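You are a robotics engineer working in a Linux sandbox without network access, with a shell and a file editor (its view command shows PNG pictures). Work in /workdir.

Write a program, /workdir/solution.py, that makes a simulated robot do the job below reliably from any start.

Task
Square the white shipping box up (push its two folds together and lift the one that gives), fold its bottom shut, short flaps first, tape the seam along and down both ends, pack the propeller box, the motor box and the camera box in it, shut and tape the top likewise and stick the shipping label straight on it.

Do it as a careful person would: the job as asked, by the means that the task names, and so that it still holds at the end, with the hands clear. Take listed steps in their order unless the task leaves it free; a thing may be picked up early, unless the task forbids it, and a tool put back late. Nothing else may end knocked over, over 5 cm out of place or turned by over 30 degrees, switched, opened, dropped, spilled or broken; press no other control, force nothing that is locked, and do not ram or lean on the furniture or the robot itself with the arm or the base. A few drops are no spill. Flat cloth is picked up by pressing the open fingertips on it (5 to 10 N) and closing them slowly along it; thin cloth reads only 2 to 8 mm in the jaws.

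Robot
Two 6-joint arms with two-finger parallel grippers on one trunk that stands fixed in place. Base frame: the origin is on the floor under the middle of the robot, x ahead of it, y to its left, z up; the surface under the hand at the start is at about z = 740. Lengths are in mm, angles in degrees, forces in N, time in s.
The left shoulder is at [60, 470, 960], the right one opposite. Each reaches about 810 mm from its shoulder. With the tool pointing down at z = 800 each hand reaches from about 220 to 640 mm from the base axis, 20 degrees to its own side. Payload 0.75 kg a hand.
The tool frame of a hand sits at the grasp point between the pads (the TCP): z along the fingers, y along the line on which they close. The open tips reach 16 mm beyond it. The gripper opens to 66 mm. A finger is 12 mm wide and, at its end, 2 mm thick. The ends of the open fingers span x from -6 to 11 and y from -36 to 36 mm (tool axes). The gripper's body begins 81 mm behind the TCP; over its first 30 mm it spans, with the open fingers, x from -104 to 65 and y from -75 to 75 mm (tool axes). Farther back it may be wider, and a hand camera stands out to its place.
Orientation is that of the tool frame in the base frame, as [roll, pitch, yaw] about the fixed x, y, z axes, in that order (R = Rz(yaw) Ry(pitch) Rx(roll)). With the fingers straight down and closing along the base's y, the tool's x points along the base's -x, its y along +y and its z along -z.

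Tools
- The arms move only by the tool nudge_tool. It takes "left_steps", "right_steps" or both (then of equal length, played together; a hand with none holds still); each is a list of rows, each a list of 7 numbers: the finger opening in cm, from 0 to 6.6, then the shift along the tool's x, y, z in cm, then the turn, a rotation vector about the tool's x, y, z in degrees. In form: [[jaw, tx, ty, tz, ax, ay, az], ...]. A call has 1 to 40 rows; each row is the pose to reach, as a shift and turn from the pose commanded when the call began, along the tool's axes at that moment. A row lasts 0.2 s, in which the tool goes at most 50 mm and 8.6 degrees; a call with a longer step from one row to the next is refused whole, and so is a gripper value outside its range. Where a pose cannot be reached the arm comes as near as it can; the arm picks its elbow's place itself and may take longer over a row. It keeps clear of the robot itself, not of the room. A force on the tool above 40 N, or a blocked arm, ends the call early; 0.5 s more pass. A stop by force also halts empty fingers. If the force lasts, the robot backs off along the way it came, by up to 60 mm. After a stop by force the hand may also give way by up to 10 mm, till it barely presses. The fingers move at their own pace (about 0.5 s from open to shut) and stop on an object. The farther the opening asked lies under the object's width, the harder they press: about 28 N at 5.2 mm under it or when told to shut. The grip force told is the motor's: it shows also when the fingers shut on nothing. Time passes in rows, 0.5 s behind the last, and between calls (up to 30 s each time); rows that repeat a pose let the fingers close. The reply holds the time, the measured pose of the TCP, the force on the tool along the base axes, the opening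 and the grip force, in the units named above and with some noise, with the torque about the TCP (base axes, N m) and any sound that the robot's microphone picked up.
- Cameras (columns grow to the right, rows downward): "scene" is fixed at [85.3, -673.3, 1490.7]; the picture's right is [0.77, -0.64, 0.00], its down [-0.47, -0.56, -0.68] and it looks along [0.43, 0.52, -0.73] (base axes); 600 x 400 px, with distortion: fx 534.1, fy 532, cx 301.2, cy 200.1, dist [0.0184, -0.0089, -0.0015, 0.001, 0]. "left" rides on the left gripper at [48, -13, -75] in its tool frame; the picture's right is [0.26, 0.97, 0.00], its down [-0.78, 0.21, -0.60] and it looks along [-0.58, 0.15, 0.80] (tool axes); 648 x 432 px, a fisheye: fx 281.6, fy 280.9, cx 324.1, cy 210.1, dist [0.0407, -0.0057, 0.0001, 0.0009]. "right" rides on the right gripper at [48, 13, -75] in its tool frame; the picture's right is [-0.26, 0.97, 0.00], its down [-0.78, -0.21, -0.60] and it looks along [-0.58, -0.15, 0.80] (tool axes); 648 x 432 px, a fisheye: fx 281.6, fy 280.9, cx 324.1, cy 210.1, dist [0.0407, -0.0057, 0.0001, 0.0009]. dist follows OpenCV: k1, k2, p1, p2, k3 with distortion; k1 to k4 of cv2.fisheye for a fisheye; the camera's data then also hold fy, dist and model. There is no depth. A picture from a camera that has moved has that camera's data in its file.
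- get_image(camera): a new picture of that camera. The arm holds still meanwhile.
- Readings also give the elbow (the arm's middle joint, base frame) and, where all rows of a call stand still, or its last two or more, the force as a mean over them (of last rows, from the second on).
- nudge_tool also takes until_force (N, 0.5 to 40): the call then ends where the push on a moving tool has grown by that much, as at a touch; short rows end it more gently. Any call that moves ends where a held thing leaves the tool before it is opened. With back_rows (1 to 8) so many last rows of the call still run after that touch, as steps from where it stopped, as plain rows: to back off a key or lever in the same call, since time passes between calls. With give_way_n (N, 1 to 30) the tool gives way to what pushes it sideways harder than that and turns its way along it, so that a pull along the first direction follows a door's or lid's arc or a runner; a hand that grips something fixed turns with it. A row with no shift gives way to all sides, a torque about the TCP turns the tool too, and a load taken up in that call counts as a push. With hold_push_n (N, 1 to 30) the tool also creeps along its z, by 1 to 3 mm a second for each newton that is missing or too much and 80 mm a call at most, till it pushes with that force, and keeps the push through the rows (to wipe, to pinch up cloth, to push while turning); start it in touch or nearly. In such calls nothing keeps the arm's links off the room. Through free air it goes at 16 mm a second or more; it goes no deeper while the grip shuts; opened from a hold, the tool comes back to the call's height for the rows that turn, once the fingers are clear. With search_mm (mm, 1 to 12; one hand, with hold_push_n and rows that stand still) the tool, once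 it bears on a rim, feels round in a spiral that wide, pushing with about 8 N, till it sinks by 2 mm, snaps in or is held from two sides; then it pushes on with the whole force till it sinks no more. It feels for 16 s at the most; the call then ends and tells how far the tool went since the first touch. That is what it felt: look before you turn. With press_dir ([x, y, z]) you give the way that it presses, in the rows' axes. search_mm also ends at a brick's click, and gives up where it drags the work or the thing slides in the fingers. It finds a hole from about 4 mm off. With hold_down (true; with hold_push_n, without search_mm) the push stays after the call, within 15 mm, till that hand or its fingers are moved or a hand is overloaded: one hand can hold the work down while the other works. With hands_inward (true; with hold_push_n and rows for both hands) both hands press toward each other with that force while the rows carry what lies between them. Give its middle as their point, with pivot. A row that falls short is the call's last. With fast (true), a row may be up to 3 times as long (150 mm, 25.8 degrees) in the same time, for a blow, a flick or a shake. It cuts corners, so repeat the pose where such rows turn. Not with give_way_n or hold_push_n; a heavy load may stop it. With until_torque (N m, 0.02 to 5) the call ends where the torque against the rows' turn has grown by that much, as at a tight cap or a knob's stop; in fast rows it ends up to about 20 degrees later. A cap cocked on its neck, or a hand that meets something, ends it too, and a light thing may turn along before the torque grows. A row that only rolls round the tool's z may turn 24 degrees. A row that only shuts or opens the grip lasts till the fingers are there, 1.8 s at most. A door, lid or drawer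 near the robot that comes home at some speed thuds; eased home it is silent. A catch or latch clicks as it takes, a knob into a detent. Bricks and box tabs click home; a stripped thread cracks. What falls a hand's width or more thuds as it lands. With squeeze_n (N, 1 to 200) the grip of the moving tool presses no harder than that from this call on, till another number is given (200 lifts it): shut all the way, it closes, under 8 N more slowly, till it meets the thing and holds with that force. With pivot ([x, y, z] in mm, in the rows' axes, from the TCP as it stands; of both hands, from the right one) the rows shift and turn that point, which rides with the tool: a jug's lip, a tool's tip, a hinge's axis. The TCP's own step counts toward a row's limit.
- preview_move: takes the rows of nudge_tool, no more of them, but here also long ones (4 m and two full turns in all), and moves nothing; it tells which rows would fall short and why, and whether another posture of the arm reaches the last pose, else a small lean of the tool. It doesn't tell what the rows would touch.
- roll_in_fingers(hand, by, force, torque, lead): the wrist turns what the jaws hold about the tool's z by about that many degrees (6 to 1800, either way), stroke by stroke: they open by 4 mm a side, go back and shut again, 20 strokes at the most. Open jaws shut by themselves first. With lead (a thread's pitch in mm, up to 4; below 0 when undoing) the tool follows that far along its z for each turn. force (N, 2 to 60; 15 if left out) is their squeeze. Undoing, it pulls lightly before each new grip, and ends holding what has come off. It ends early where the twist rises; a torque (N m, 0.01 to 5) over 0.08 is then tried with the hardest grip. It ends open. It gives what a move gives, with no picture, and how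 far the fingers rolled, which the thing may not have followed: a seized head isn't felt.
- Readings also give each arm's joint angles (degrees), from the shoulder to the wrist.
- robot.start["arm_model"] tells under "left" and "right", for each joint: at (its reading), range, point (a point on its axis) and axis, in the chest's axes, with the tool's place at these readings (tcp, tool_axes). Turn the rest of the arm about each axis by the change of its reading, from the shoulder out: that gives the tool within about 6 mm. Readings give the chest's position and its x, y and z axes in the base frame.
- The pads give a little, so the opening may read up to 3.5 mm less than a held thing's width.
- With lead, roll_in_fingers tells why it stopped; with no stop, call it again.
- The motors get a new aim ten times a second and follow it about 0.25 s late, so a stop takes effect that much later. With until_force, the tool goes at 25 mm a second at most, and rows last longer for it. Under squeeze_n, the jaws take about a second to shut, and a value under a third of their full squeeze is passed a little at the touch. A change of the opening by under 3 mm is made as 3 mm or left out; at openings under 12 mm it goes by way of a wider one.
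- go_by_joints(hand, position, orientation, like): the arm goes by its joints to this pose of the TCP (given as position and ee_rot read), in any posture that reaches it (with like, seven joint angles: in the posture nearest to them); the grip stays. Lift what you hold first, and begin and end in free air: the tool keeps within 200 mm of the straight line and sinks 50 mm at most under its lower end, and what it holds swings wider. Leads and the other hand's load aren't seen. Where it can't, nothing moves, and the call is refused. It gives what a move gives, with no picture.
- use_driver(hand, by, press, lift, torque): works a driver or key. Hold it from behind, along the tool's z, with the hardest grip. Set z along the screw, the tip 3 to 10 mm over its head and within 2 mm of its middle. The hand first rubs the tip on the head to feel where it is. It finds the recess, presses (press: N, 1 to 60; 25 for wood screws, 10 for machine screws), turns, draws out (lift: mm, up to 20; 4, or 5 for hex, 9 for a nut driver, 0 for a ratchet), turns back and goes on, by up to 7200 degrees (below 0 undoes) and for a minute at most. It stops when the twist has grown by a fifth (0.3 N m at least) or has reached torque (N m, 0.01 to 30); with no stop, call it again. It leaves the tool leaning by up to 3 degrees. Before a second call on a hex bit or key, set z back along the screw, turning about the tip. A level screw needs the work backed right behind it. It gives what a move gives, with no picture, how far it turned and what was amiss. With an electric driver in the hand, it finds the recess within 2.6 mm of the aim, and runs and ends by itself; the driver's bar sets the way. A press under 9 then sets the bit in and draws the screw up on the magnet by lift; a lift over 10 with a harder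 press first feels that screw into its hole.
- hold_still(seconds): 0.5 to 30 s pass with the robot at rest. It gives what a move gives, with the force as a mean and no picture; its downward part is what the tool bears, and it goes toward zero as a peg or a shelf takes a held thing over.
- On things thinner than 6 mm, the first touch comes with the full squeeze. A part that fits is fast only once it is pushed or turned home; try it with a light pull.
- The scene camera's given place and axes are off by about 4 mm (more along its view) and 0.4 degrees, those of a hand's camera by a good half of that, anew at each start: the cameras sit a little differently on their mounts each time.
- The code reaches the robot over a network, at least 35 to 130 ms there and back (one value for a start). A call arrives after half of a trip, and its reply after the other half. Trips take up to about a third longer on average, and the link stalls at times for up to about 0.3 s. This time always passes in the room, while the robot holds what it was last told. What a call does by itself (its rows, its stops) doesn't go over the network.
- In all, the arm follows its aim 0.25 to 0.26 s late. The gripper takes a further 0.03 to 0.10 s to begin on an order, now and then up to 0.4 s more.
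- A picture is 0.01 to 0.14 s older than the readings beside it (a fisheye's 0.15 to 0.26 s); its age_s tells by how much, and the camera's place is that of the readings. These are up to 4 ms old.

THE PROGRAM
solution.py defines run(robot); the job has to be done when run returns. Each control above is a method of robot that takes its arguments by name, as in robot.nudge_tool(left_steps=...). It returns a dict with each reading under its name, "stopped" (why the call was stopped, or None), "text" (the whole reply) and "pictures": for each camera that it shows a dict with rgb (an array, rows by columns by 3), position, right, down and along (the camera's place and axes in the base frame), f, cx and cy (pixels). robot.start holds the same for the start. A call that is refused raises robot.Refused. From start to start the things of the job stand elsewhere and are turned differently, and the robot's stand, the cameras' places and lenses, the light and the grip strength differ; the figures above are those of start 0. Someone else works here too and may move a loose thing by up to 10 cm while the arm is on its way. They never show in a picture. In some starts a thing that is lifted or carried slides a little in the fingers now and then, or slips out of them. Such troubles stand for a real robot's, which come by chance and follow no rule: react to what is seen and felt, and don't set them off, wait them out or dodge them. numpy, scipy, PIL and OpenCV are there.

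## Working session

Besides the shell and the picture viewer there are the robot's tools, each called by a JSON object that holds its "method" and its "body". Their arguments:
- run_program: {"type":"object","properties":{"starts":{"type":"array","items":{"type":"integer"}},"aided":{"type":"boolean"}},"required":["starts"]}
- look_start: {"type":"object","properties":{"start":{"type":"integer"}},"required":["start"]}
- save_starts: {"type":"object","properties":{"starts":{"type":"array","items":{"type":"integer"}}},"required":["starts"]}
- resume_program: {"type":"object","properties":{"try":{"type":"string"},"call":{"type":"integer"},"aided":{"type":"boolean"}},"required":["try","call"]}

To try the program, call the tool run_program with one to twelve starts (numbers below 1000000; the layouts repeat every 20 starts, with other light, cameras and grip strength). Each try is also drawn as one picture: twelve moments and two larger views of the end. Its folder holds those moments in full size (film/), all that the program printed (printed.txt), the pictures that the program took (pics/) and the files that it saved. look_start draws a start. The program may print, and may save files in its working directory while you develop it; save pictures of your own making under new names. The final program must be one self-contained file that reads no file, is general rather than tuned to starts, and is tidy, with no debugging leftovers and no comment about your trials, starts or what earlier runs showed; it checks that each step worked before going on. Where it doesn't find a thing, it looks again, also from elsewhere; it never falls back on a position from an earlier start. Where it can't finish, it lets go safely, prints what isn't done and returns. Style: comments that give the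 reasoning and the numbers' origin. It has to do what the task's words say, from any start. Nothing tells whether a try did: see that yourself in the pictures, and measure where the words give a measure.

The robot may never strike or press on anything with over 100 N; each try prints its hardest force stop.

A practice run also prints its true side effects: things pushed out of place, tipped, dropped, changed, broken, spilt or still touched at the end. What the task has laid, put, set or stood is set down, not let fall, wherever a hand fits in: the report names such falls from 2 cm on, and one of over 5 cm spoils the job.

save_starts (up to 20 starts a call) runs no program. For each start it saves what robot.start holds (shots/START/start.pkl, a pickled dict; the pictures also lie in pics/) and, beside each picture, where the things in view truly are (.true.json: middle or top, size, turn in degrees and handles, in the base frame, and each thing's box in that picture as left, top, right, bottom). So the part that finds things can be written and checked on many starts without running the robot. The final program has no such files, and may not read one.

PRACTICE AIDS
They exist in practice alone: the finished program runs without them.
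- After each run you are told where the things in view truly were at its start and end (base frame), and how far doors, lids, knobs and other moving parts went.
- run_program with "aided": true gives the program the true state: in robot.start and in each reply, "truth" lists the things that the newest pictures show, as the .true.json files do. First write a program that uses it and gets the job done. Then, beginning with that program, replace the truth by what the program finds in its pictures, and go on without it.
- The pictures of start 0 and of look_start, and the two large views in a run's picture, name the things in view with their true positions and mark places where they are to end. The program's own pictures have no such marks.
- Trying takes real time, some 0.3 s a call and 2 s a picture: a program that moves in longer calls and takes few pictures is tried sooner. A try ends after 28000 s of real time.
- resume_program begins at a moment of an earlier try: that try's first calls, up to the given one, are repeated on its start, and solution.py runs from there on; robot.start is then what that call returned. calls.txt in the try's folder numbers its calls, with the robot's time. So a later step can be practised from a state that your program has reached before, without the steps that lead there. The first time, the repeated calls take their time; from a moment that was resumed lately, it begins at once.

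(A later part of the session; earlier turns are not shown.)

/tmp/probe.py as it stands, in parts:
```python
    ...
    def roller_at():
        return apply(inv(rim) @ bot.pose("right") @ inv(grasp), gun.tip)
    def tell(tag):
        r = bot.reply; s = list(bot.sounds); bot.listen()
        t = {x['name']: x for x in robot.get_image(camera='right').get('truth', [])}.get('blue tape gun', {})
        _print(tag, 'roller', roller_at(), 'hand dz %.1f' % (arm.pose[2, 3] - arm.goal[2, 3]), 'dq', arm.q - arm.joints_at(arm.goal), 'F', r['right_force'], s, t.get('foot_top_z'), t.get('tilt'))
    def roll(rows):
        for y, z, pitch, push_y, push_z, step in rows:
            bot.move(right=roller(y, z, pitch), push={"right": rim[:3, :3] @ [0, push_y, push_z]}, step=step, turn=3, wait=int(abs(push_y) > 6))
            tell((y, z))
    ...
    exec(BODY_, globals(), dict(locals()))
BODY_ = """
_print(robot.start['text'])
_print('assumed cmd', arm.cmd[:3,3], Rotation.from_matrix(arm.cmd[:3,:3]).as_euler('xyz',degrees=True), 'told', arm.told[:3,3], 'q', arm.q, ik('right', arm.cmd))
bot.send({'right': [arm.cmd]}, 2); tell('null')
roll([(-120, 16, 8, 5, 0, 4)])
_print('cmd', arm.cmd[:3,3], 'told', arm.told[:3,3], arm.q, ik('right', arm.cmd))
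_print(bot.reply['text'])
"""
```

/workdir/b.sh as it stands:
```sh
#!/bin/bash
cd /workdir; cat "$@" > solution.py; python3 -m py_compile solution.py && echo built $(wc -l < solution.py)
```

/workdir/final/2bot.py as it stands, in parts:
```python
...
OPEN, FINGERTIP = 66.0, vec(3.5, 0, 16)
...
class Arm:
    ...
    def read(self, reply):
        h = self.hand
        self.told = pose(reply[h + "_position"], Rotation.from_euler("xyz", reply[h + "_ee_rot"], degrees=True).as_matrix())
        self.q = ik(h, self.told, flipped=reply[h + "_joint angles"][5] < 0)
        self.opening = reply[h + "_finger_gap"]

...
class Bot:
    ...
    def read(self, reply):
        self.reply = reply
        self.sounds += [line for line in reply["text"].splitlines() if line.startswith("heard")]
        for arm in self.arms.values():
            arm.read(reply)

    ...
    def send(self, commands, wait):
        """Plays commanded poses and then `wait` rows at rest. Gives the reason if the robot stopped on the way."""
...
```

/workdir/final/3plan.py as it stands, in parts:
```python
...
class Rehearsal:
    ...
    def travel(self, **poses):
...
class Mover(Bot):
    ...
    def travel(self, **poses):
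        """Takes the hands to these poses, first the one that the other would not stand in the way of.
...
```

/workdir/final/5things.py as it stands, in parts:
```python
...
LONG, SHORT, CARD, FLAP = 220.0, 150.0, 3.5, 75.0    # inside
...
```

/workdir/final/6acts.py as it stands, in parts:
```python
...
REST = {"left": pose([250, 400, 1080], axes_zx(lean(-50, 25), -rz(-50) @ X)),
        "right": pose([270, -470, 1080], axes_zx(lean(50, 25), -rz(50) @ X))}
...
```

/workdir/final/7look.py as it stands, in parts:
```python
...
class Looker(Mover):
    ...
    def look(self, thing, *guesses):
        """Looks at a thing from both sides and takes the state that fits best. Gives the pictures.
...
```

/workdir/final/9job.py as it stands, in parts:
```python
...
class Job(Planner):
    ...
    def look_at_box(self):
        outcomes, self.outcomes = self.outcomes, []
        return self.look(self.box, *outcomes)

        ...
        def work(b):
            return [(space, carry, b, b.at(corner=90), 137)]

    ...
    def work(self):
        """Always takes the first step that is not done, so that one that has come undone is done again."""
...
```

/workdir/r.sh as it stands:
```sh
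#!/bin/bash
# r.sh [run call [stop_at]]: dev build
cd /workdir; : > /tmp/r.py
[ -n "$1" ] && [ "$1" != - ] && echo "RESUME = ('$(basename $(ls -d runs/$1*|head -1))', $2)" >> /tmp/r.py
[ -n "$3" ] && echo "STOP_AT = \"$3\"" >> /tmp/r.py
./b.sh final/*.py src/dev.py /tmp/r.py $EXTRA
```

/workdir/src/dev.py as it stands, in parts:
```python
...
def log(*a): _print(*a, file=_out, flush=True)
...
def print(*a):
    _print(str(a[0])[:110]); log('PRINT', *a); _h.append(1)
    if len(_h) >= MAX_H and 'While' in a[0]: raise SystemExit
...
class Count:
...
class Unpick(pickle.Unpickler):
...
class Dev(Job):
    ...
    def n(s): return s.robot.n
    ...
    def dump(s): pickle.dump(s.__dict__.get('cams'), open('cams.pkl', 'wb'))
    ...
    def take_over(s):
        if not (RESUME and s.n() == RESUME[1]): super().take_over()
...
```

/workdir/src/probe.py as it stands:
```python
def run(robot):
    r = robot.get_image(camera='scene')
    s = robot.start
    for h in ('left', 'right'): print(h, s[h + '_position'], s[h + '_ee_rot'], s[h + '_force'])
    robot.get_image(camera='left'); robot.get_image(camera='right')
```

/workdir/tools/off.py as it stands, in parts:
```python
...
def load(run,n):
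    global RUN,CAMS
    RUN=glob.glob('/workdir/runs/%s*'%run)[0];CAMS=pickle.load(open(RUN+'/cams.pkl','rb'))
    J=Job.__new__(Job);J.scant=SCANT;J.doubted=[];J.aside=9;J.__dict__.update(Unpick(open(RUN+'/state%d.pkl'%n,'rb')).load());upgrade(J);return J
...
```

```bash
cd /workdir; cat final/2bot.py; cat final/8plan.py; ls runs | tail -30; ls runs/181_start214 | head -50
```

```text
# A joint comes to rest short of its command: by its friction in the way it last turned, and by what its soft
# drive yields to a torque. Both were measured on the arms (degrees; degrees per N m).
FRICTION = vec(0.15, 0.5, 0.42, 0.19, 0.26, 0.2)
FRICTION_PER_NM = vec(0, 0.088, 0, 0, 0, 0)
YIELD_PER_NM = vec(0.3, 0.205, 0.085, 0.54, 0.25, 1.1)
OPEN, FINGERTIP = 66.0, vec(3.5, 0, 16)
OUT_OF_REACH = "out of reach"


def joint_torques(points, axes, at, force, last=5):
    """Torques (N m) that a force at a point puts on the joints up to `last`."""
    torques = np.einsum("ij,ij->i", np.cross(at - points, force), axes) / 1000
    torques[last + 1:] = 0
    return torques


class Arm:
    """One arm. `q` are its joints as read; poses are true ones, corrected by the errors that the pictures showed."""

    def __init__(self, hand):
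        self.hand = hand
        # Zero errors of the six joints, then the shift and the tilt of the arm's foot (it dips a little forward).
        self.errors = Unknown([1, 1, 1, 3, 3, 3, 4, 4, 3, 0.3, 0.3], [0] * 9 + [0.1, 0.4])
        self.q = self.told = self.opening = self.cmd = self.goal = self.held = None
        self.way, self.trim, self.push = np.zeros(6), np.zeros(6), np.zeros(3)
        self.jaw = self.jaw_sent = OPEN

    def read(self, reply):
        h = self.hand
        self.told = pose(reply[h + "_position"], Rotation.from_euler("xyz", reply[h + "_ee_rot"], degrees=True).as_matrix())
        self.q = ik(h, self.told, flipped=reply[h + "_joint angles"][5] < 0)
        self.opening = reply[h + "_finger_gap"]

    def foot(self):
        errors, shoulder = self.errors.value, SHOULDER[self.hand]
        R = rotv([errors[9], errors[10], 0])
        return pose(shoulder + errors[6:9] - R @ shoulder, R)

    def pose_at(self, q):
        return self.foot() @ fk(self.hand, q + self.errors.value[:6])

    def joints_at(self, T):
        return ik(self.hand, inv(self.foot()) @ T) - self.errors.value[:6]

    @property
    def pose(self):
        return self.pose_at(self.q)

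    def command(self, q, before, push):
        """The pose to command so that the joints come from `before` to q and press with `push` there."""
        self.way = np.where(np.abs(q - before) > 0.03, np.sign(q - before), self.way)
        T, points, axes = chain(self.hand, q)
        weights = [((points[1] + points[2]) / 2, 0.8, 1), ((points[2] + points[3]) / 2, 0.7, 2), (apply(T, [-12, 0, -110]), 0.9, 5)]
        tip = apply(T, FINGERTIP)
        if self.held:
            weights.append((apply(T @ self.held.in_hand, self.held.middle), self.held.mass, 5))
            tip = apply(T @ self.held.in_hand, self.held.tip)
        torque = sum(joint_torques(points, axes, at, -9.81 * kg * Z, last) for at, kg, last in weights)
        torque -= joint_torques(points, axes, tip, push)
        friction = FRICTION + FRICTION_PER_NM * np.abs(torque)
        return fk(self.hand, q + self.way * friction - YIELD_PER_NM * torque + self.trim)


def subdivide(starts, paths, step, turn):
    """Cuts the hands' paths alike into pieces of at most `step` mm and `turn` degrees."""
    before, rows = dict(starts), {h: [] for h in paths}
    for k in range(len(next(iter(paths.values())))):
        n = max(int(np.ceil(max(np.array(gap(before[h], paths[h][k])) / [step, turn]) - 1e-3)) for h in paths) or 1
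        for h in paths:
            rows[h] += [blend(before[h], paths[h][k], (i + 1) / n) for i in range(n)]
            before[h] = paths[h][k]
    return rows


def as_lists(poses):
    return {h: p if isinstance(p, list) else [p] for h, p in poses.items()}


class Bot:
    """Moves the soft arms to true poses, and presses with them by commanding what the wanted force will bend them."""

    def __init__(self, robot):
        self.robot, self.sounds = robot, []
        self.arms = {h: Arm(h) for h in HANDS}
        self.read(robot.start)

    def read(self, reply):
        self.reply = reply
        self.sounds += [line for line in reply["text"].splitlines() if line.startswith("heard")]
        for arm in self.arms.values():
            arm.read(reply)

    def listen(self):
        self.sounds = []

    def heard(self, sound):
        return any(sound in line for line in self.sounds)

    def take_over(self):
        """Rows count from the commanded poses, which no reading tells and a stop resets: command ones that hold the arms."""
        for h, arm in self.arms.items():
            arm.way, arm.trim = np.zeros(6), np.zeros(6)
            for T in (arm.command(arm.q, arm.q, arm.push), arm.told):
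                arm.cmd = T
                with contextlib.suppress(self.robot.Refused):
                    self.read(self.robot.go_by_joints(
                        hand=h, position=T[:3, 3].tolist(), like=np.insert(arm.q * MIRROR[h], 2, 0).tolist(),
                        orientation=Rotation.from_matrix(T[:3, :3]).as_euler("xyz", degrees=True).tolist()))
                    break
            arm.goal = arm.pose

    def send(self, commands, wait):
        """Plays commanded poses and then `wait` rows at rest. Gives the reason if the robot stopped on the way."""
        rows = subdivide({h: self.arms[h].cmd for h in commands}, commands, 49, 8.5)
        rows = {h: r + r[-1:] * wait for h, r in rows.items()}
        for first in range(0, len(next(iter(rows.values()))), 40):
            steps = {}
            for h in rows:
                arm, part = self.arms[h], rows[h][first:first + 40]
                shifts = [inv(arm.cmd) @ T for T in part]
                steps[h + "_steps"] = [[arm.jaw / 10, *(D[:3, 3] / 10).tolist(), *logr(D[:3, :3]).tolist()] for D in shifts]
                arm.cmd, arm.jaw_sent = part[-1], arm.jaw
            self.read(self.robot.nudge_tool(**steps))
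            # A row that the arm cannot quite reach ends the call too, but only the text tells of it.
            stopped = self.reply["stopped"] or OUT_OF_REACH in self.reply["text"] and OUT_OF_REACH
            if stopped:
                self.take_over()
                return stopped
        return None

    def follow(self, joint_rows, push=None, squeeze=0, wait=1):
        """Takes the arms through rows of joint angles. Within three rows they take up a push, and a squeeze toward each other.

        The force is reckoned from the motors, and friction alone can trip its stop: then the rest goes at half speed.
        After a row that is just out of reach, it goes on with the next one.
        """
        stops = 0
        while all(joint_rows.values()):
            commands = {}
            tips = {h: [apply(self.arms[h].pose_at(q), FINGERTIP) for q in rows] for h, rows in joint_rows.items() if squeeze}
            for h, rows in joint_rows.items():
                arm = self.arms[h]
                before, commands[h] = arm.q, []
                for k, q in enumerate(rows):
                    wanted = (push or {}).get(h, np.zeros(3)) + (squeeze and squeeze * unit(tips[other(h)][k] - tips[h][k]))
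                    share = min(1.0, (k + 1) / min(3, len(rows)))
                    commands[h].append(arm.command(q, before, arm.push + share * (wanted - arm.push)))
                    before = np.where(np.abs(q - before) > 0.03, q, before)
                arm.goal, arm.push = arm.pose_at(rows[-1]), wanted
            stopped = self.send(commands, wait)
            for arm in self.arms.values():
                if arm.held and arm.opening < arm.held.width - 8:
                    raise Hindered(f"the {arm.held.name} has left the fingers")
            if not stopped:
                return
            k = np.argmin(sum(np.abs(np.array(rows) - self.arms[h].q).sum(axis=1) for h, rows in joint_rows.items()))
            if stopped == OUT_OF_REACH and all(gap(self.arms[h].told, fk(h, rows[k]))[0] < 18 for h, rows in joint_rows.items()):
                joint_rows = {h: rows[k + 1:] for h, rows in joint_rows.items()}
                continue
            stops += 1
            if stops == 3:
                raise Hindered(stopped)
            rest = {h: [self.arms[h].q] + rows[k:] for h, rows in joint_rows.items()}
            joint_rows = {h: [q for a, b in zip(rows, rows[1:]) for q in ((a + b) / 2, b)] for h, rows in rest.items()}

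    def move(self, step=25, turn=6, push=None, squeeze=0, wait=1, **poses):
        """Moves the hands on straight lines through one pose each, or through lists of as many poses."""
        rows = subdivide({h: self.arms[h].goal for h in poses}, as_lists(poses), step, turn)
        self.follow({h: [self.arms[h].joints_at(T) for T in rows[h]] for h in rows}, push, squeeze, wait)

    def settle(self, *hands, tolerance=1.0):
        """In free air: trims the commands until the hands are where they were sent. Straight moves keep the trim."""
        for _ in range(5):
            commands = {}
            for h in hands:
                arm = self.arms[h]
                far, turned = gap(arm.pose, arm.goal)
                if far > tolerance or turned > 0.7 * tolerance:
                    q = arm.joints_at(arm.goal)
                    short = q - arm.q
                    arm.trim = np.clip(arm.trim + np.where(short * arm.way > 0, 0.9, 0.4) * short * (np.abs(short) > 0.03), -2, 2)
                    commands[h] = [arm.command(q, arm.q, arm.push)]
            stopped = commands and self.send(commands, wait=0)
            if not commands or stopped == OUT_OF_REACH:
                return
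            if stopped:
                raise Hindered("a hand met something")

    def jaws(self, **openings):
        """Sets the openings that the jaws take with the next move."""
        for h, opening in openings.items():
            self.arms[h].jaw = opening

    def grip(self, **openings):
        """Opens or shuts the jaws with the hands still. Card that gives way can stop the call; then it is repeated."""
        self.jaws(**openings)
        still = {h: [self.arms[h].cmd] for h in openings if openings[h] != self.arms[h].jaw_sent}
        if still and self.send(still, wait=2):
            self.send({h: [self.arms[h].cmd] for h in still}, wait=2)


# ---------------------------------------------------------------------------------------------------------------
# Planning. The arms reach little, so each stage of the work has its own place, found by rehearsing it there.
# An order is (space, action, arguments...); the space holds what the action must not touch.

AMPLE, FAIR, SCANT = 16.0, 8.0, -4.0    # room that ends a search; that needs no better place; that will do at a pinch

# The ways in which an action can be done, the plainest first.
WAYS = {
    slide: [((along, *left), right) for along in (0, -45, 45, -90) for left in ((36, -90, 90), (24, -90, 90), (40, -60, 0), (40, -30, 0))
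            for right in ((0, 0, 1), (0, 0, -1), (0, -12, 1), (45, 0, 1))],
    stand_up: [(1,), (-1,)],
    carry: [(slants,) for slants in itertools.product((0, 20, -20), repeat=2)],
    crease: [(slants,) for slants in itertools.product((12, 22, 2), repeat=2)],
    fold: [(swings,) for swings in itertools.product((35, 50, 20), repeat=2)],
    topple: list(itertools.product((15, 40, -10), (0, 180, 90, 270))),
    tow: list(itertools.product((-120, -90), (-1, 1), (0, 25, -25))),
    heave: [(along, facing, slant, drag) for along in (-120, -80) for drag in (0, 100, 200) for slant in (0, 25, -25) for facing in (-1, 1)],
    tape: list(itertools.product((66,), (0, 25, -25))),
    flip: list(itertools.product((50, 40), (-30, -45))),
    shove: [(*way, facing) for facing in (1, -1) for way in itertools.product((0, 90), (55, 42, 65), (-30, -45, 30))],
    flare: [(slants,) for slants in itertools.product((12, 24, 0), repeat=2)],
    stick: [(0,), (-30,), (30,)],
}


class Planner(Looker):
    def __init__(self, robot):
        super().__init__(robot)
        self.handling, self.scant = self.box, SCANT

    def best(self, need, space, action, *arguments):
        """The rehearsal of an order's roomiest way, or None if no way has more room than `need`."""
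        best = None
        for way in WAYS.get(action, [()]):
            rehearsal = self.rehearse(space, need, action, *arguments, *way)
            if rehearsal.room > need:
                best, need = rehearsal, rehearsal.room + 2
                best.way = way
                if need > AMPLE:
                    break
        return best

    def room(self, need, orders):
        """The least room that the orders have, or `need` if they have no more than that."""
        least = AMPLE
        for order in orders:
            best = self.best(need, *order)
            if not best:
                return need
            least = min(least, best.room)
        return least

    def way(self, action, thing, *arguments, touching=()):
        if thing.lost:
            raise Hindered(f"it is not known where the {thing.name} is")
        best = self.best(self.scant, self.space([thing, *touching]), action, thing, *arguments)
        if not best:
            raise NoRoom(f"no room to {action.__name__.replace('_', ' ')} the {thing.name}")
        return best.way

    def do(self, action, thing, *arguments, touching=()):
        action(self, thing, *arguments, *self.way(action, thing, *arguments, touching=touching))

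    def take(self, thing, *how):
        self.handling = thing
        self.do(pick, thing, *how)

    def lay(self, thing, place):
        """A thing that has turned in the fingers may have to go farther from the robot, or the hand may not get it quite down."""
        order = put, thing, thing.holder.hand, inv(thing.in_hand)
        places = (shifted(place, [x, 0, z]) for z in range(0, 31, 6) for x in (0, 30, 60, 90))
        self.do(*order, next((T for T in places if self.best(self.scant, self.space(), *order, T)), place))
        self.handling = self.box

    def cleared(self):
        """The space that the box would have if the wares were out of its way."""
        return self.space([self.box, *self.wares])

    def room_for(self, work, box, need=-99):
        """The room of the orders that `work` gives for this box. A corner may stand out over the table's edge a little."""
        support = self.inside_mat(box.footing()) + 62
        return min(support, self.room(need, work(box))) if support > need else need

    def site(self, work, model, around, transport, *details):
        """A copy of `model` at the place where `work` has most room and to which `transport` can bring the box.

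        A coarse grid is searched from `around` outward, then the best place is improved by random steps.
        """
        space, box = self.cleared(), self.box
        start = self.best(self.scant, space, transport, box, None, *details)
        if not start:
            return None
        # Getting there need be no roomier than setting out.
        allowance = 2 + max(0, AMPLE - start.room)
        best, most, scale = model.at(*around), -60, vec(3, 3, 1)

        def places():
            grid = vec(*itertools.product(range(-6, 7), range(-5, 6), range(-3, 4))) * 9 * scale
            yield from around + grid[np.linalg.norm(grid / scale, axis=1).argsort()]
            for reach in np.geomspace(8, 1.5, 250):
                yield best.where.value[:3] + reach * scale * self.chance.normal(size=3)

        for place in places():
            there = model.at(*place)
            need = most + 0.5
            room = self.room_for(work, there, need)
            way = room > need and self.best(max(need - allowance, min(need, self.scant)), space, transport, box, there, *details)
            if way:
                best, most = there, min(room, way.room + allowance * (way.room > self.scant))
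                if most >= AMPLE:
                    break
        return best if most > self.scant else None

    def grasps(self, space, need, ware, hand="left", slants=(22,), offs=(None,), skews=(0,)):
        """The ways (hand, grasp) to pick up the ware with more room than `need`, the roomiest and plainest first."""
        turns = range(0, 360, 90 if ware.size[0] == ware.width else 180)
        ways = [(hand, ware_grasp(ware, turn, slant, off, skew)) for skew in skews for off in offs for slant in slants for turn in turns]
        rooms = [min(self.rehearse(space, need, pick, ware, *way).room, AMPLE) for way in ways]
        return [ways[k] for k in np.argsort(np.negative(rooms), kind="stable") if rooms[k] > need]

    def any_grasps(self, space, ware):
        """A few ways for each hand. Odd grasps are taken only where plain ones have little room."""
        end = (ware.size[0] - 46) / 2
        plain, odd = ((0, 22, 40), (0,)), ((0, 22, 40, -20, 55), (0, end, -end))
        # Set more askew, or farther from the ware's near end, a finger would come down on its edge.
        askew = (0, 22, 40, 55), (-end,), (14, -14)
        for need, variety in [(FAIR, plain), *itertools.product((FAIR, 3, self.scant), (odd, askew))]:
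            yield [way for hand in HANDS for way in self.grasps(space, need, ware, hand, *variety)[:3]]

    def clear(self, orders, box):
        """Parks the wares that lie in the way of the orders, or that could not be picked up once the box is like `box`."""
        swept = np.vstack([balls for order in orders for balls in self.best(-np.inf, *order).swept])
        for _ in range(2 * len(self.wares)):
            if not any(self.park(ware, swept, box) for ware in self.wares if not ware.packed):
                return

    def park(self, ware, swept, box):
        """Moves the ware, if need be, to a place on the far left from which it can be packed. Tells whether it did."""
        now, then = self.space([ware]), self.space([ware, self.box], [box])
        low = swept[swept[:, 2] - swept[:, 3] < TABLE + 60]

        def merit(x, y, *_):
            clearance = (np.hypot(low[:, 0] - x, low[:, 1] - y) - low[:, 3]).min(initial=999) - ware.size[0] / 2
            return min(clearance, AMPLE) + 0.2 * y

        # Packed on edge, it would keep a short flap from being creased.
        packable = ware.is_flat() and self.grasps(then, 0, ware)
        if packable and Space(ware.blocks()).gap(swept) > FAIR:
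            return False
        least = merit(*ware.where.value) + 10 if packable else -np.inf
        spots = [spot for spot in itertools.product(range(230, 520, 20), range(-60, 440, 20)) if self.inside_mat([spot]) > 20]
        spots = sorted((spot for spot in spots if merit(*spot) > least), key=lambda spot: -merit(*spot))
        for ways in self.any_grasps(now, ware):
            # What only the right hand can take, it may just pass on to the left one.
            spaces = [then] + [now] * all(hand == "right" for hand, _ in ways)
            for space, spot, turn in itertools.product(spaces if ways else [], spots, range(0, 360, 45)):
                there = ware.at(*spot, turn)
                if self.inside_mat(there.solids()[0][0]) < 0 or now.gap(moved(there.frame(), ware.own_balls)) < 20:
                    continue
                for way, place in itertools.product(ways, there.landings()):
                    if self.rehearse(now, AMPLE, put, ware, *way, place).room > AMPLE and self.grasps(space, FAIR, there):
                        self.take(ware, *way)
                        self.lay(ware, place)
                        if not ware.is_flat():
                            self.look(ware, *there.at(stance=ware.stances[0]).guesses())
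                        return True
        return False
178_start157
178_start158
178_start159
178_start160
178_start161
179_start200
179_start201
179_start202
179_start203
179_start204
179_start205
179_start206
179_start207
179_start208
179_start209
180_start210
180_start211
180_start212
180_start213
180_start214
180_start215
180_start216
180_start217
180_start218
180_start219
181_start214
181_start219
182_start219
183_start219
184_start219
calls.txt
cams.pkl
film
film.png
out.txt
pics
printed.txt
solution.py
start.pkl
state168.pkl
state186.pkl
state206.pkl
state243.pkl
state265.pkl
state349.pkl
state417.pkl
state455.pkl
state470.pkl
state507.pkl
state51.pkl
state546.pkl
state575.pkl
state616.pkl
state634.pkl
state723.pkl
state774.pkl
state82.pkl
```

```bash
cd /workdir; cat runs/180_start214/printed.txt | cut -c1-200; sed -n 668,700p runs/180_start214/calls.txt | cut -c1-160; sed -n 735,750p runs/180_start214/calls.txt | cut -c1-160; wc -l runs/180_start214/calls.txt; cat final/7look.py | sed -n 1,205p
```

```text
While trying to pack the camera box: the camera box seems to have been moved.
While trying to tape the top: the tape gun has left the fingers.
While trying to lay the tape gun ready: no room to topple the tape gun.
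While trying to lay the tape gun ready: no room to turn the tape gun over.
While trying to lay the tape gun ready: no room to turn the tape gun over.
While trying to lay the tape gun ready: no room to turn the tape gun over.
Giving up: could not lay the tape gun ready. Not done: lay the tape gun ready; tape the top; stick the label on; put the tape gun back.
668 1105.7 s nudge_tool
669 1108.1 s nudge_tool
670 1112.9 s nudge_tool
671 1114.5 s nudge_tool
672 1114.6 s get_image
673 1114.7 s get_image
674 1114.8 s get_image
675 1117.9 s nudge_tool
676 1123.6 s nudge_tool
677 1123.7 s get_image
678 1123.8 s get_image
679 1123.9 s get_image
680 1133.4 s nudge_tool
681 1135.8 s nudge_tool
682 1138.7 s nudge_tool
683 1138.8 s get_image
684 1140.6 s nudge_tool
685 1140.7 s get_image
686 1144.6 s nudge_tool
687 1144.7 s get_image
688 1147.1 s nudge_tool
689 1147.2 s get_image
690 1150.8 s nudge_tool
691 1150.9 s get_image
692 1155.3 s nudge_tool
693 1155.4 s get_image
694 1158.0 s nudge_tool
695 1158.1 s get_image
696 1163.9 s nudge_tool
697 1164.0 s get_image
698 1167.0 s nudge_tool
699 1167.0 s get_image
700 1169.5 s nudge_tool
735 1279.6 s nudge_tool
736 1285.0 s nudge_tool
737 1290.1 s nudge_tool
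738 1298.7 s nudge_tool
739 1302.5 s nudge_tool
740 1308.8 s nudge_tool
741 1311.2 s nudge_tool
742 1311.3 s get_image
743 1311.4 s get_image
744 1311.5 s get_image
745 1321.8 s nudge_tool
746 1324.0 s nudge_tool
747 1326.8 s nudge_tool
748 1326.9 s get_image
749 1328.8 s nudge_tool
750 1328.9 s get_image
1021 runs/180_start214/calls.txt


# ---------------------------------------------------------------------------------------------------------------
# Looking

# Joint angles from which the hand cameras see the whole mat. They are spread over the postures that the job needs,
# so that each joint's zero error shows, and they keep 100 mm above the table.
SURVEY = {
    "left": [(-16, 21, 112, -89, 81, -38), (-21, 12, 104, -67, 60, -105), (-54, 38, 56, -2, 91, -95), (-67, 38, 65, 17, 87, 7),
             (-39, 43, 50, -41, 91, 40), (-84, 55, 46, 63, 96, 125), (-90, 25, 86, 65, 40, 146), (-91, 8, 116, 69, 64, 90),
             (-54, -6, 131, -18, 19, 87)],
    "right": [(-24, -22, 135, 34, 90, -54), (-23, -17, 144, 62, 49, 104), (-5, 16, 114, 60, 84, 70), (60, 48, 41, 5, 80, 136),
              (61, 10, 109, -10, 34, 12), (68, -26, 152, -66, 36, -10), (45, 34, 74, -9, 111, -49), (70, 50, 52, -45, 113, -135),
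              (97, 22, 104, -67, 78, -118)]}
OVERVIEW = {"left": [pose([300, 300, 1040], ry(200)), pose([370, 130, 1050], ry(180))],
            "right": [pose([360, -500, 1040], ry(195)), pose([370, -200, 1060], ry(180))]}
# Until they are found: where things may lie on the table, and where the leaflet may stand at the nearest.
UNSEEN_THINGS = [block([500, 0, 780], [700, 1600, 100]), block([547, -150, 871], [10, 1260, 282], ry(20)), block([800, -150, 870], [410, 1260, 280])]
# A thing counts as seen if the pictures have edges along this share of its outline; chance gives less than half of it.
# With the second share, no better fit is sought.
SEEN, SURE = 0.4, 0.6


class Looker(Mover):
    """Adds the cameras, and with them the knowledge of where the things are."""

    def __init__(self, robot):
        super().__init__(robot)
        self.mounts = {h: inv(arm.told) @ told_pose(robot.start["pictures"][h]) for h, arm in self.arms.items()}
        # How far each camera sits off its given place.
        self.seats = {"scene": Unknown([4, 4, 6, 0.4, 0.4, 0.4]), **{h: Unknown([2, 2, 3.5, 0.25, 0.25, 0.25]) for h in HANDS}}
        self.wares = [Ware("propeller box", (140, 44, 30), YELLOW, (0, -40, 180, 10, 38)),
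                      Ware("motor box", (52, 52, 40), RED, (41, 24, 0, 3, 0)),
                      Ware("camera box", (70, 48, 34), BLUE, (-32, 24, 180, 3, 8))]
        self.box, self.gun, self.label = Box(), Gun(), Label("label")
        self.feeder, self.leaflet = Feeder("label feeder"), Leaflet("leaflet")
        self.mat, self.doubted = None, []

    def shoot(self, camera):
        picture = self.robot.get_image(camera=camera)["pictures"][camera]
        T, seat, arm = told_pose(picture), self.seats[camera], self.arms.get(camera)
        if arm:
            q = arm.q = ik(camera, T @ inv(self.mounts[camera]))
        # The other arm cannot hide what a hand holds from that hand's camera.
        balls = np.vstack([true_balls(a, a.q, a.opening) for a in ([arm] if arm and arm.held else self.arms.values())])
        if arm:
            return Shot(picture, lambda: arm.pose_at(q) @ self.mounts[camera] @ nudged(seat.value), [arm.errors, seat], balls)
        return Shot(picture, lambda: T @ nudged(seat.value), [seat], balls)

    def others(self, thing):
        return [t for t in self.things if t is not thing]

    def tour(self):
        """Pictures of the whole mat, from all those survey postures that are free."""
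        shots = []
        self.travel(**REST)
        for h in HANDS:
            for T in OVERVIEW[h] + [fk(h, q) for q in SURVEY[h]]:
                if not self.things or self.rehearse(self.space(), 20, lambda bot: bot.travel(**{h: T})).room > 20:
                    self.travel(**{h: T})
                    shots.append(self.shoot(h))
            self.travel(**{h: REST[h]})
        return shots + [self.shoot("scene")]

    def survey(self):
        """Finds all things, and from them the errors of the arms and the cameras."""
        self.fixed, shots = UNSEEN_THINGS, []
        errors = [arm.errors for arm in self.arms.values()] + list(self.seats.values())
        things = [*self.wares, self.box, self.gun, self.label]
        for _ in range(2):
            shots += self.tour()
            rough_fit(shots, self.wares, errors)
            # The boxes, which both hands see, correct the arms so far that the rest can be found.
            for group in (things[:4], things):
                for thing in [thing for thing in (*group, self.leaflet) if thing.met < SURE]:
                    twins = list(seek(shots, thing))
                    for twin in twins:
                        fit(shots, [twin])
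                    thing.become(max(twins, key=lambda twin: twin.met))
                fit(shots, group, [self.leaflet], errors)
            missing = [thing.name for thing in things if thing.met < SEEN]
            if not missing:
                break
        else:
            raise GiveUp("cannot find the " + ", ".join(missing))
        fit(shots, [self.leaflet], things, reaches=WIDE)
        self.feeder.where.expect(self.label.where.value)
        self.things = [*things, self.feeder, self.leaflet]
        cells = np.stack(np.meshgrid(np.arange(100, 900, 10), np.arange(-800, 520, 10), TABLE), axis=3)[:, :, 0]
        kinds = np.array([shot.kind_at(shot.pixels(cells.reshape(-1, 3)).reshape(*cells.shape[:2], 2)) for shot in shots])
        green = (kinds == MAT).sum(axis=0) > 1 + 0.5 * (kinds != UNSEEN).sum(axis=0)
        green = cv2.morphologyEx(green.astype(np.uint8), cv2.MORPH_OPEN, np.ones((4, 4), np.uint8))
        self.mat = cv2.convexHull(cells[green > 0][:, :2].astype(np.float32))
        # Other work, all of it low, lies a hand's width beyond both ends of the mat.
        self.fixed = [block([500, y, TABLE], [1000, 1000, 80]) for y in (self.mat[:, 0, 1].min() - 570, self.mat[:, 0, 1].max() + 570)]

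    def inside_mat(self, points):
        """How far inside the mat's edge the outermost point is. The mat ends where the table does."""
        return min(cv2.pointPolygonTest(self.mat, (float(p[0]), float(p[1])), True) for p in points)

    def viewpoint(self, hand, target, azimuth):
        """A free pose from which the hand's camera looks past the fingers at the target, about toward `azimuth`."""
        space, plain = self.space(), (0, -20, 20, -45, 45)
        stands = [(elevation, *rest) for elevation, swings in ((48, plain), (60, plain), (40, (-60, 60)), (75, plain))
                  for rest in itertools.product((430, 370, 310), swings, (1, -1))]
        for elevation, distance, swing, up in stands:
            sight = lean(azimuth + swing, 90 - elevation)
            T = pose(target - distance * sight, axes_zx(sight, np.cross(up * Z, sight)) @ rx(-7)) @ inv(self.mounts[hand])
            if self.rehearse(space, 25, lambda bot: bot.travel(**{hand: T})).room > 25:
                return T
        return REST[hand]

    def views(self, targets, azimuths=(-60, 105)):
        """Pictures from all cameras; each hand looks at its target."""
        self.jaws(**{h: OPEN for h, arm in self.arms.items() if not arm.held})
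        self.travel(**{h: self.viewpoint(h, *aim) for h, *aim in zip(HANDS, targets, azimuths)})
        return [self.shoot(camera) for camera in self.seats]

    def look(self, thing, *guesses):
        """Looks at a thing from both sides and takes the state that fits best. Gives the pictures.

        The guesses are copies of the thing, the likeliest first. Unless one fits well, they are sought all over the mat, at
        last from many more places.
        """
        guesses, others, found = guesses or thing.guesses(), self.others(thing), []
        thing.become(guesses[0])
        thing.lost = True
        shots = self.views([thing.frame()[:3, 3]] * 2)
        # A thing that may have fallen over has many ways to fit by half, and none that fits as well as it did.
        for effort, enough in enumerate((SURE, SURE, 0.3) if thing.stances else (SURE, SEEN, SEEN)):
            if effort == 2:
                shots, guesses = shots + self.tour(), [*guesses, *thing.leanings()]
            # A ware may be hidden in most pictures; where it is not, it has to show its colour.
            clear = [shot.behind(others, thing.colour) for shot in shots] if thing in self.wares else shots
            for guess in guesses:
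                for twin in seek(clear, guess) if effort else [guess.at()]:
                    fit(shots, [twin], others, reaches=WIDE)
                    shows = thing not in self.wares or share(shots, apply(twin.frame(), cuboid(twin.size / 2)), twin.colour) > 0.4
                    found += [(twin, 10 * (guess is guesses[0]))] * int(shows and twin.met > min(enough, SEEN))
            if any(twin.met > enough for twin, _ in found):
                best, _ = max(found, key=lambda pair: self.evidence(shots, pair[0], others) + pair[1])
                thing.become(best)
                thing.lost = False
                return shots
        raise GiveUp(f"cannot find the {thing.name}")

    def evidence(self, shots, guess, others):
        """Sight lines through the guess count against it where they show the mat, and for it where only it could hide the mat."""
        count = 200 * guess.met
        for shot in shots:
            eye, kind, through = shot.frames()[0][:3, 3], shot.kind[2::4, 2::4].ravel(), shot.covered_by([guess])
            hiding = shot.sight[through & ~shot.covered_by(others) & (kind != MAT) & (kind != UNSEEN) & (shot.sight[:, 2] < 0)]
            count += sum(self.inside_mat([eye + line * (TABLE - eye[2]) / line[2]]) > 0 for line in hiding) - np.sum(through & (kind == MAT))
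        return count

    def arrive(self, thing, **poses):
        self.travel(**poses)
        return self.check(thing, [*poses] + ["scene"] * (thing is self.box))

    def check(self, thing, cameras, earlier=()):
        """Checks that a thing is still there, and gives the pictures. A small thing's place is measured anew from them."""
        shots, guess = [*earlier, *map(self.shoot, cameras)], thing.at()
        fit(shots, [guess], self.others(thing))
        far, turned = gap(guess.frame(), thing.frame())
        if thing is self.box:
            # Either sign alone misleads: the hands hide much of the outline, and card in the shade looks as green as the mat.
            suspect = (guess.met < 0.25 or far > 8 or turned > 4) and share(shots, thing.inner_points(), MAT) > 0.04
        else:
            # It may have been moved between two pictures, so the newest has to show it by itself.
            newest = guess.at()
            fit(shots[-1:], [newest], self.others(thing), reaches=(3,))
            suspect = min(guess.met, newest.met) < SEEN or far > 15
            thing.become(thing.at() if suspect else guess)
        # An alarm is followed by a better look. If that found the thing in its place, the alarm is not raised again.
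        if suspect and all((np.array(gap(T, thing.frame())) > [7, 3]).any() for T in self.doubted):
            self.doubted.append(thing.frame())
            raise Moved(f"the {thing.name} seems to have been moved")
        return shots

    def hold(self, hand, thing, grasp):
        """Checks that the hand holds the thing, and gives the grasp as the hand's camera shows it."""
        on_table = not thing.holder
        self.bear(hand, thing, grasp)
        arm, shot = self.arms[hand], self.shoot(hand)
        if thing is self.label:
            # Its glue keeps it from sliding. It shows only its edge to this camera, but the feeder has to be bare.
            left_behind = thing.at()
            fit([shot], [left_behind])
            if left_behind.met > 0.6:
                thing.set_free()
                raise Hindered("the label is still on its feeder")
            return grasp
        fits = []
        for slid, droop in itertools.product(thing.slides, (0, -12, 12, -24, 24)):
            thing.slip.expect([*ry(droop) @ thing.in_hand[:3, 0] * slid, 0, droop, 0])
            fit([shot], [thing], reaches=WIDE)
            # What seems to be a shift or turn that the jaws forbid is an error of the camera.
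            fits.append((thing.met, thing.slip.value * [1, 0, 1, 0, 1, 0] * (thing.met > 0.5)))
            if thing.met > 0.5 and not slid:
                break
        thing.met, slip = max(fits, key=lambda pair: pair[0])
        thing.taken_by(arm, nudged(slip) @ thing.in_hand)
        # If it seems to be sunk into the table, the hand is higher than reckoned and has to set it down lower.
        thing.sunk = thing.height - thing.frame()[2, 3] if on_table else thing.sunk
        return inv(thing.in_hand)
```

```bash
cd /workdir; cat > /tmp/probe2.py <<'E'

def run(robot):
    job = Dev.__new__(Dev)
    d = Unpick(open('/workdir/runs/181_start214/state634.pkl', 'rb')).load(); d['robot'] = Count(robot); job.__dict__.update(d); job.robot.n = 679
    try:
        job.read(robot.start)
        for a in job.arms.values(): a.jaw = a.jaw_sent = OPEN; a.push = np.zeros(3)
        job.take_over()
        job.handling = job.gun; job.outcomes = []
        job.look_at_box(); job.look(job.gun)
        job.work()
        print("The box is packed, taped and labelled.")
        job.travel(**REST)
    except SystemExit: pass
    except Exception: log(traceback.format_exc())
    job.dump(); log('END', job.n(), 't=%.0f cpu=%.0f' % (job.robot.t, time.process_time()))
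E
EXTRA=/tmp/probe2.py ./r.sh
```

```text
built 2766
```

{"method": "resume_program", "body": {"try": "180_start214", "call": 679, "aided": true}}

```text
start 214: the program ran to its end; ended at 1613 s after 268 calls; force stops 0; side effects: none; picture: runs/185_start214/film.png
truly, at the start (base frame, mm): white shipping box middle [431.0, -138.0, 742.0], turned -109.0 degrees; propeller box middle [443.0, 187.0, 755.0], turned -87.0 degrees; white shipping box inside top [388.0, -123.0, 818.0], turned -109.0 degrees; motor box middle [370.0, 142.0, 760.0], turned -103.0 degrees; camera box middle [352.0, 235.0, 757.0], turned -54.0 degrees; shipping label middle [584.0, 156.0, 815.0], turned -101.0 degrees; white shipping box left bottom flap middle [362.0, -77.0, 748.0], turned to 0.0 degrees (shut 90.0, open 0.0); white shipping box front bottom flap middle [347.0, -109.0, 742.0], turned to 0.0 degrees (shut 90.0, open 0.0); white shipping box left wall middle [442.0, -105.0, 748.0], turned to 2.0 degrees (shut 90.0, open 0.0); white shipping box back bottom flap middle [297.0, -250.0, 751.0], turned to 0.0 degrees (shut 90.0, open 0.0); white shipping box back wall middle [381.0, -280.0, 751.0], turned to 178.0 degrees (shut 90.0, open 0.0); label feeder middle [609.0, 151.0, 777.0], turned -101.0 degrees; white shipping box left top flap middle [522.0, -133.0, 748.0], turned to 0.0 degrees (shut 90.0, open 0.0); white shipping box front top flap middle [514.0, -167.0, 742.0], turned to 0.0 degrees (shut 90.0, open 0.0); white shipping box back top flap middle [465.0, -309.0, 751.0], turned to 0.0 degrees (shut 90.0, open 0.0); green clip-in battery middle [430.0, 547.0, 754.0], turned -90.0 degrees
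truly, at the end (base frame, mm): white shipping box middle [340.0, -156.0, 793.0], turned 137.0 degrees; shipping label middle [415.0, -79.0, 845.0], turned -133.0 degrees; nose camera middle [331.0, 580.0, 750.0], turned -90.0 degrees; blue tape gun middle [483.0, -511.0, 769.0], turned -3.0 degrees; green clip-in battery middle [430.0, 547.0, 754.0], turned -90.0 degrees; purple flight controller middle [330.0, 650.0, 745.0], turned -90.0 degrees; white shipping box front top flap middle [366.0, -128.0, 843.0], turned to 90.2 degrees (shut 90.0, open 0.0); white shipping box left top flap middle [444.0, -150.0, 839.0], turned to 89.9 degrees (shut 90.0, open 0.0)
truly, parts that move: white shipping box left bottom flap turns from 90 (shut) to 0 (open) degrees: 0 at the start, -1.3 to 155.3 on the way, 89.7 at the end; white shipping box front bottom flap turns from 90 (shut) to 0 (open) degrees: 0 at the start, -1.5 to 90.5 on the way, 89.9 at the end; white shipping box left wall turns from 90 (shut) to 0 (open) degrees: 2 at the start, 2 to 130.7 on the way, 88.3 at the end; white shipping box back bottom flap turns from 90 (shut) to 0 (open) degrees: 0 at the start, -1.6 to 90.5 on the way, 90 at the end; white shipping box back wall turns from 90 (shut) to 0 (open) degrees: 178 at the start, 49.3 to 178 on the way, 91.7 at the end; white shipping box left top flap turns from 90 (shut) to 0 (open) degrees: 0 at the start, -0.5 to 144.8 on the way, 89.9 at the end; white shipping box front top flap turns from 90 (shut) to 0 (open) degrees: 0 at the start, -65.5 to 90.3 on the way, 90.2 at the end; white shipping box back top flap turns from 90 (shut) to 0 (open) degrees: 0 at the start, -58.5 to 90.3 on the way, 90.2 at the end
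The box is packed, taped and labelled.
```

```bash
cd /workdir; cut -c1-170 runs/185_start214/out.txt
```

```text
   686 look on bottom [391.9 -94.8  46.8  91.3] fl [86. 86. 51. 52.] met 0.72 | off [2.5 2.1 0.2] yaw 136.0 tilt 90 BT=53 BW=92 FB=90 FT=53 LB=90 LT=88 LW=88 RT=91 RW=88
   736 look tape gun roll[ 48. -21. -90.] [ 575.1 -277.6  788. ] 96.7 met 0.67 | 
STEP 736 lay the tape gun ready t=1233 cpu=60
  736 tow tape g room 38 (-120, -1, 0)
   751 look tape gun roll[ 48. -21. -90.] [ 481.3 -443.5  788. ] 49.8 met 0.66 | off [ 6.3  1.5 -1. ] yaw 50.0 tilt 90
STEP 751 lay the tape gun ready t=1288 cpu=61
  751 topple tape g room 79 (15, 0)
   761 look tape gun  [ 559.9 -519.9  769. ] 25.1 met 0.71 | off [5.9 3.1 0. ] yaw 24.0 tilt 0
STEP 761 tape the top t=1308 cpu=65
  761 pick tape g room 26 ()
  780 tape shippi room 17 (66, 25)
    heard 799:rip 801:rip, rip, rip 804:rip 805:rip, rip 809:rip, rip, rip, rip 810:rip 817:rip 819:rip, snap, rip 823:snap
  824 put tape g room 23 ()
   841 look on bottom [392.6 -97.4  47.   91.5] fl [90. 90. 90. 90.] met 0.71 | off [2.8 1.1 0.2] yaw 136.0 tilt 90 BT=90 BW=92 FT=90 LB=90 LT=90 LW=88 RT=91 RW=88
    tape +############## ############### ##################################### facing 0.67 -0.48
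STEP 851 stick the label on t=1473 cpu=69
  851 peel label room 26 ()
  870 stick shippi room 28 (0,)
    share (5, 2, 8) 54 0.74
   915 look on bottom [393.3 -96.9  47.2  91.4] fl [90. 90. 90. 90.] met 0.71 | off [ 2.5  1.5 -0.8] yaw 137.0 tilt 90 BT=90 BW=92 FT=90 LT=90 LW=88 RT=91 RW=88
    share (5, 2, 8) 18 0.00
STEP 915 put the tape gun back t=1571 cpu=71
  915 pick tape g room 84 ()
  929 put tape g room 84 ()
   930 hold tape gun plate[29.  0.  0.] [ 559.9 -517.6  831.8] 27.1 met 0.80 | off [ 6.9  2.4 -5.2] yaw 27.0 tilt 9 moved [-0.1  0.  -3.1] [ 0.  -9.3  0. ]
   945 look tape gun  [ 490.  -508.6  769. ] -1.7 met 0.70 | off [7.  2.4 0. ] yaw -3.0 tilt 0
PRINT The box is packed, taped and labelled.
END 947 t=1613 cpu=71
```

View /workdir/runs/185_start214/film.png

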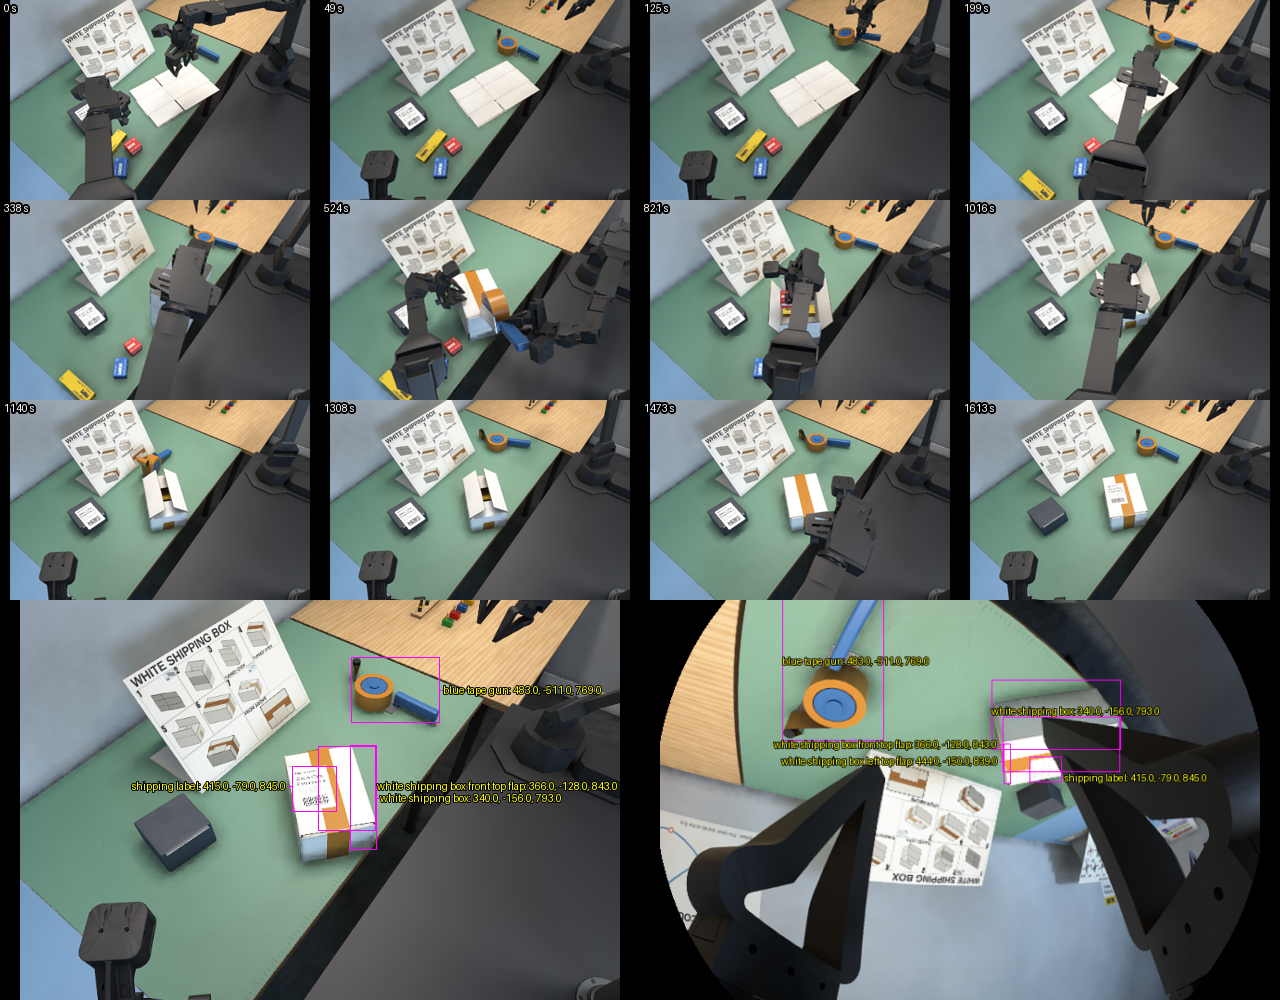

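```bash
cd /workdir; python3 - <<'E'
s=open('/tmp/probe.py').read()
i=s.index('BODY_ = """')
s=s[:i]+'''BODY_ = """
bot.send({'right': [arm.cmd]}, 2); tell('null')
aim = 16
for _ in range(5):
    roll([(-120, aim, 8, 5, 0, 4)])
    short = CARD + 2 - roller_at()[2]
    if short < 0: break
    aim += min(short + 3, 15)
roll([(-110, aim, 15, 2, -2, 4), (-105, 12, 17, 3, -7, 4), (-62, 12, 20, 3, -7, 5)])
"""
'''
open('/tmp/probe.py','w').write(s)
E
EXTRA=/tmp/probe.py ./r.sh
```

```text
built 2785
```

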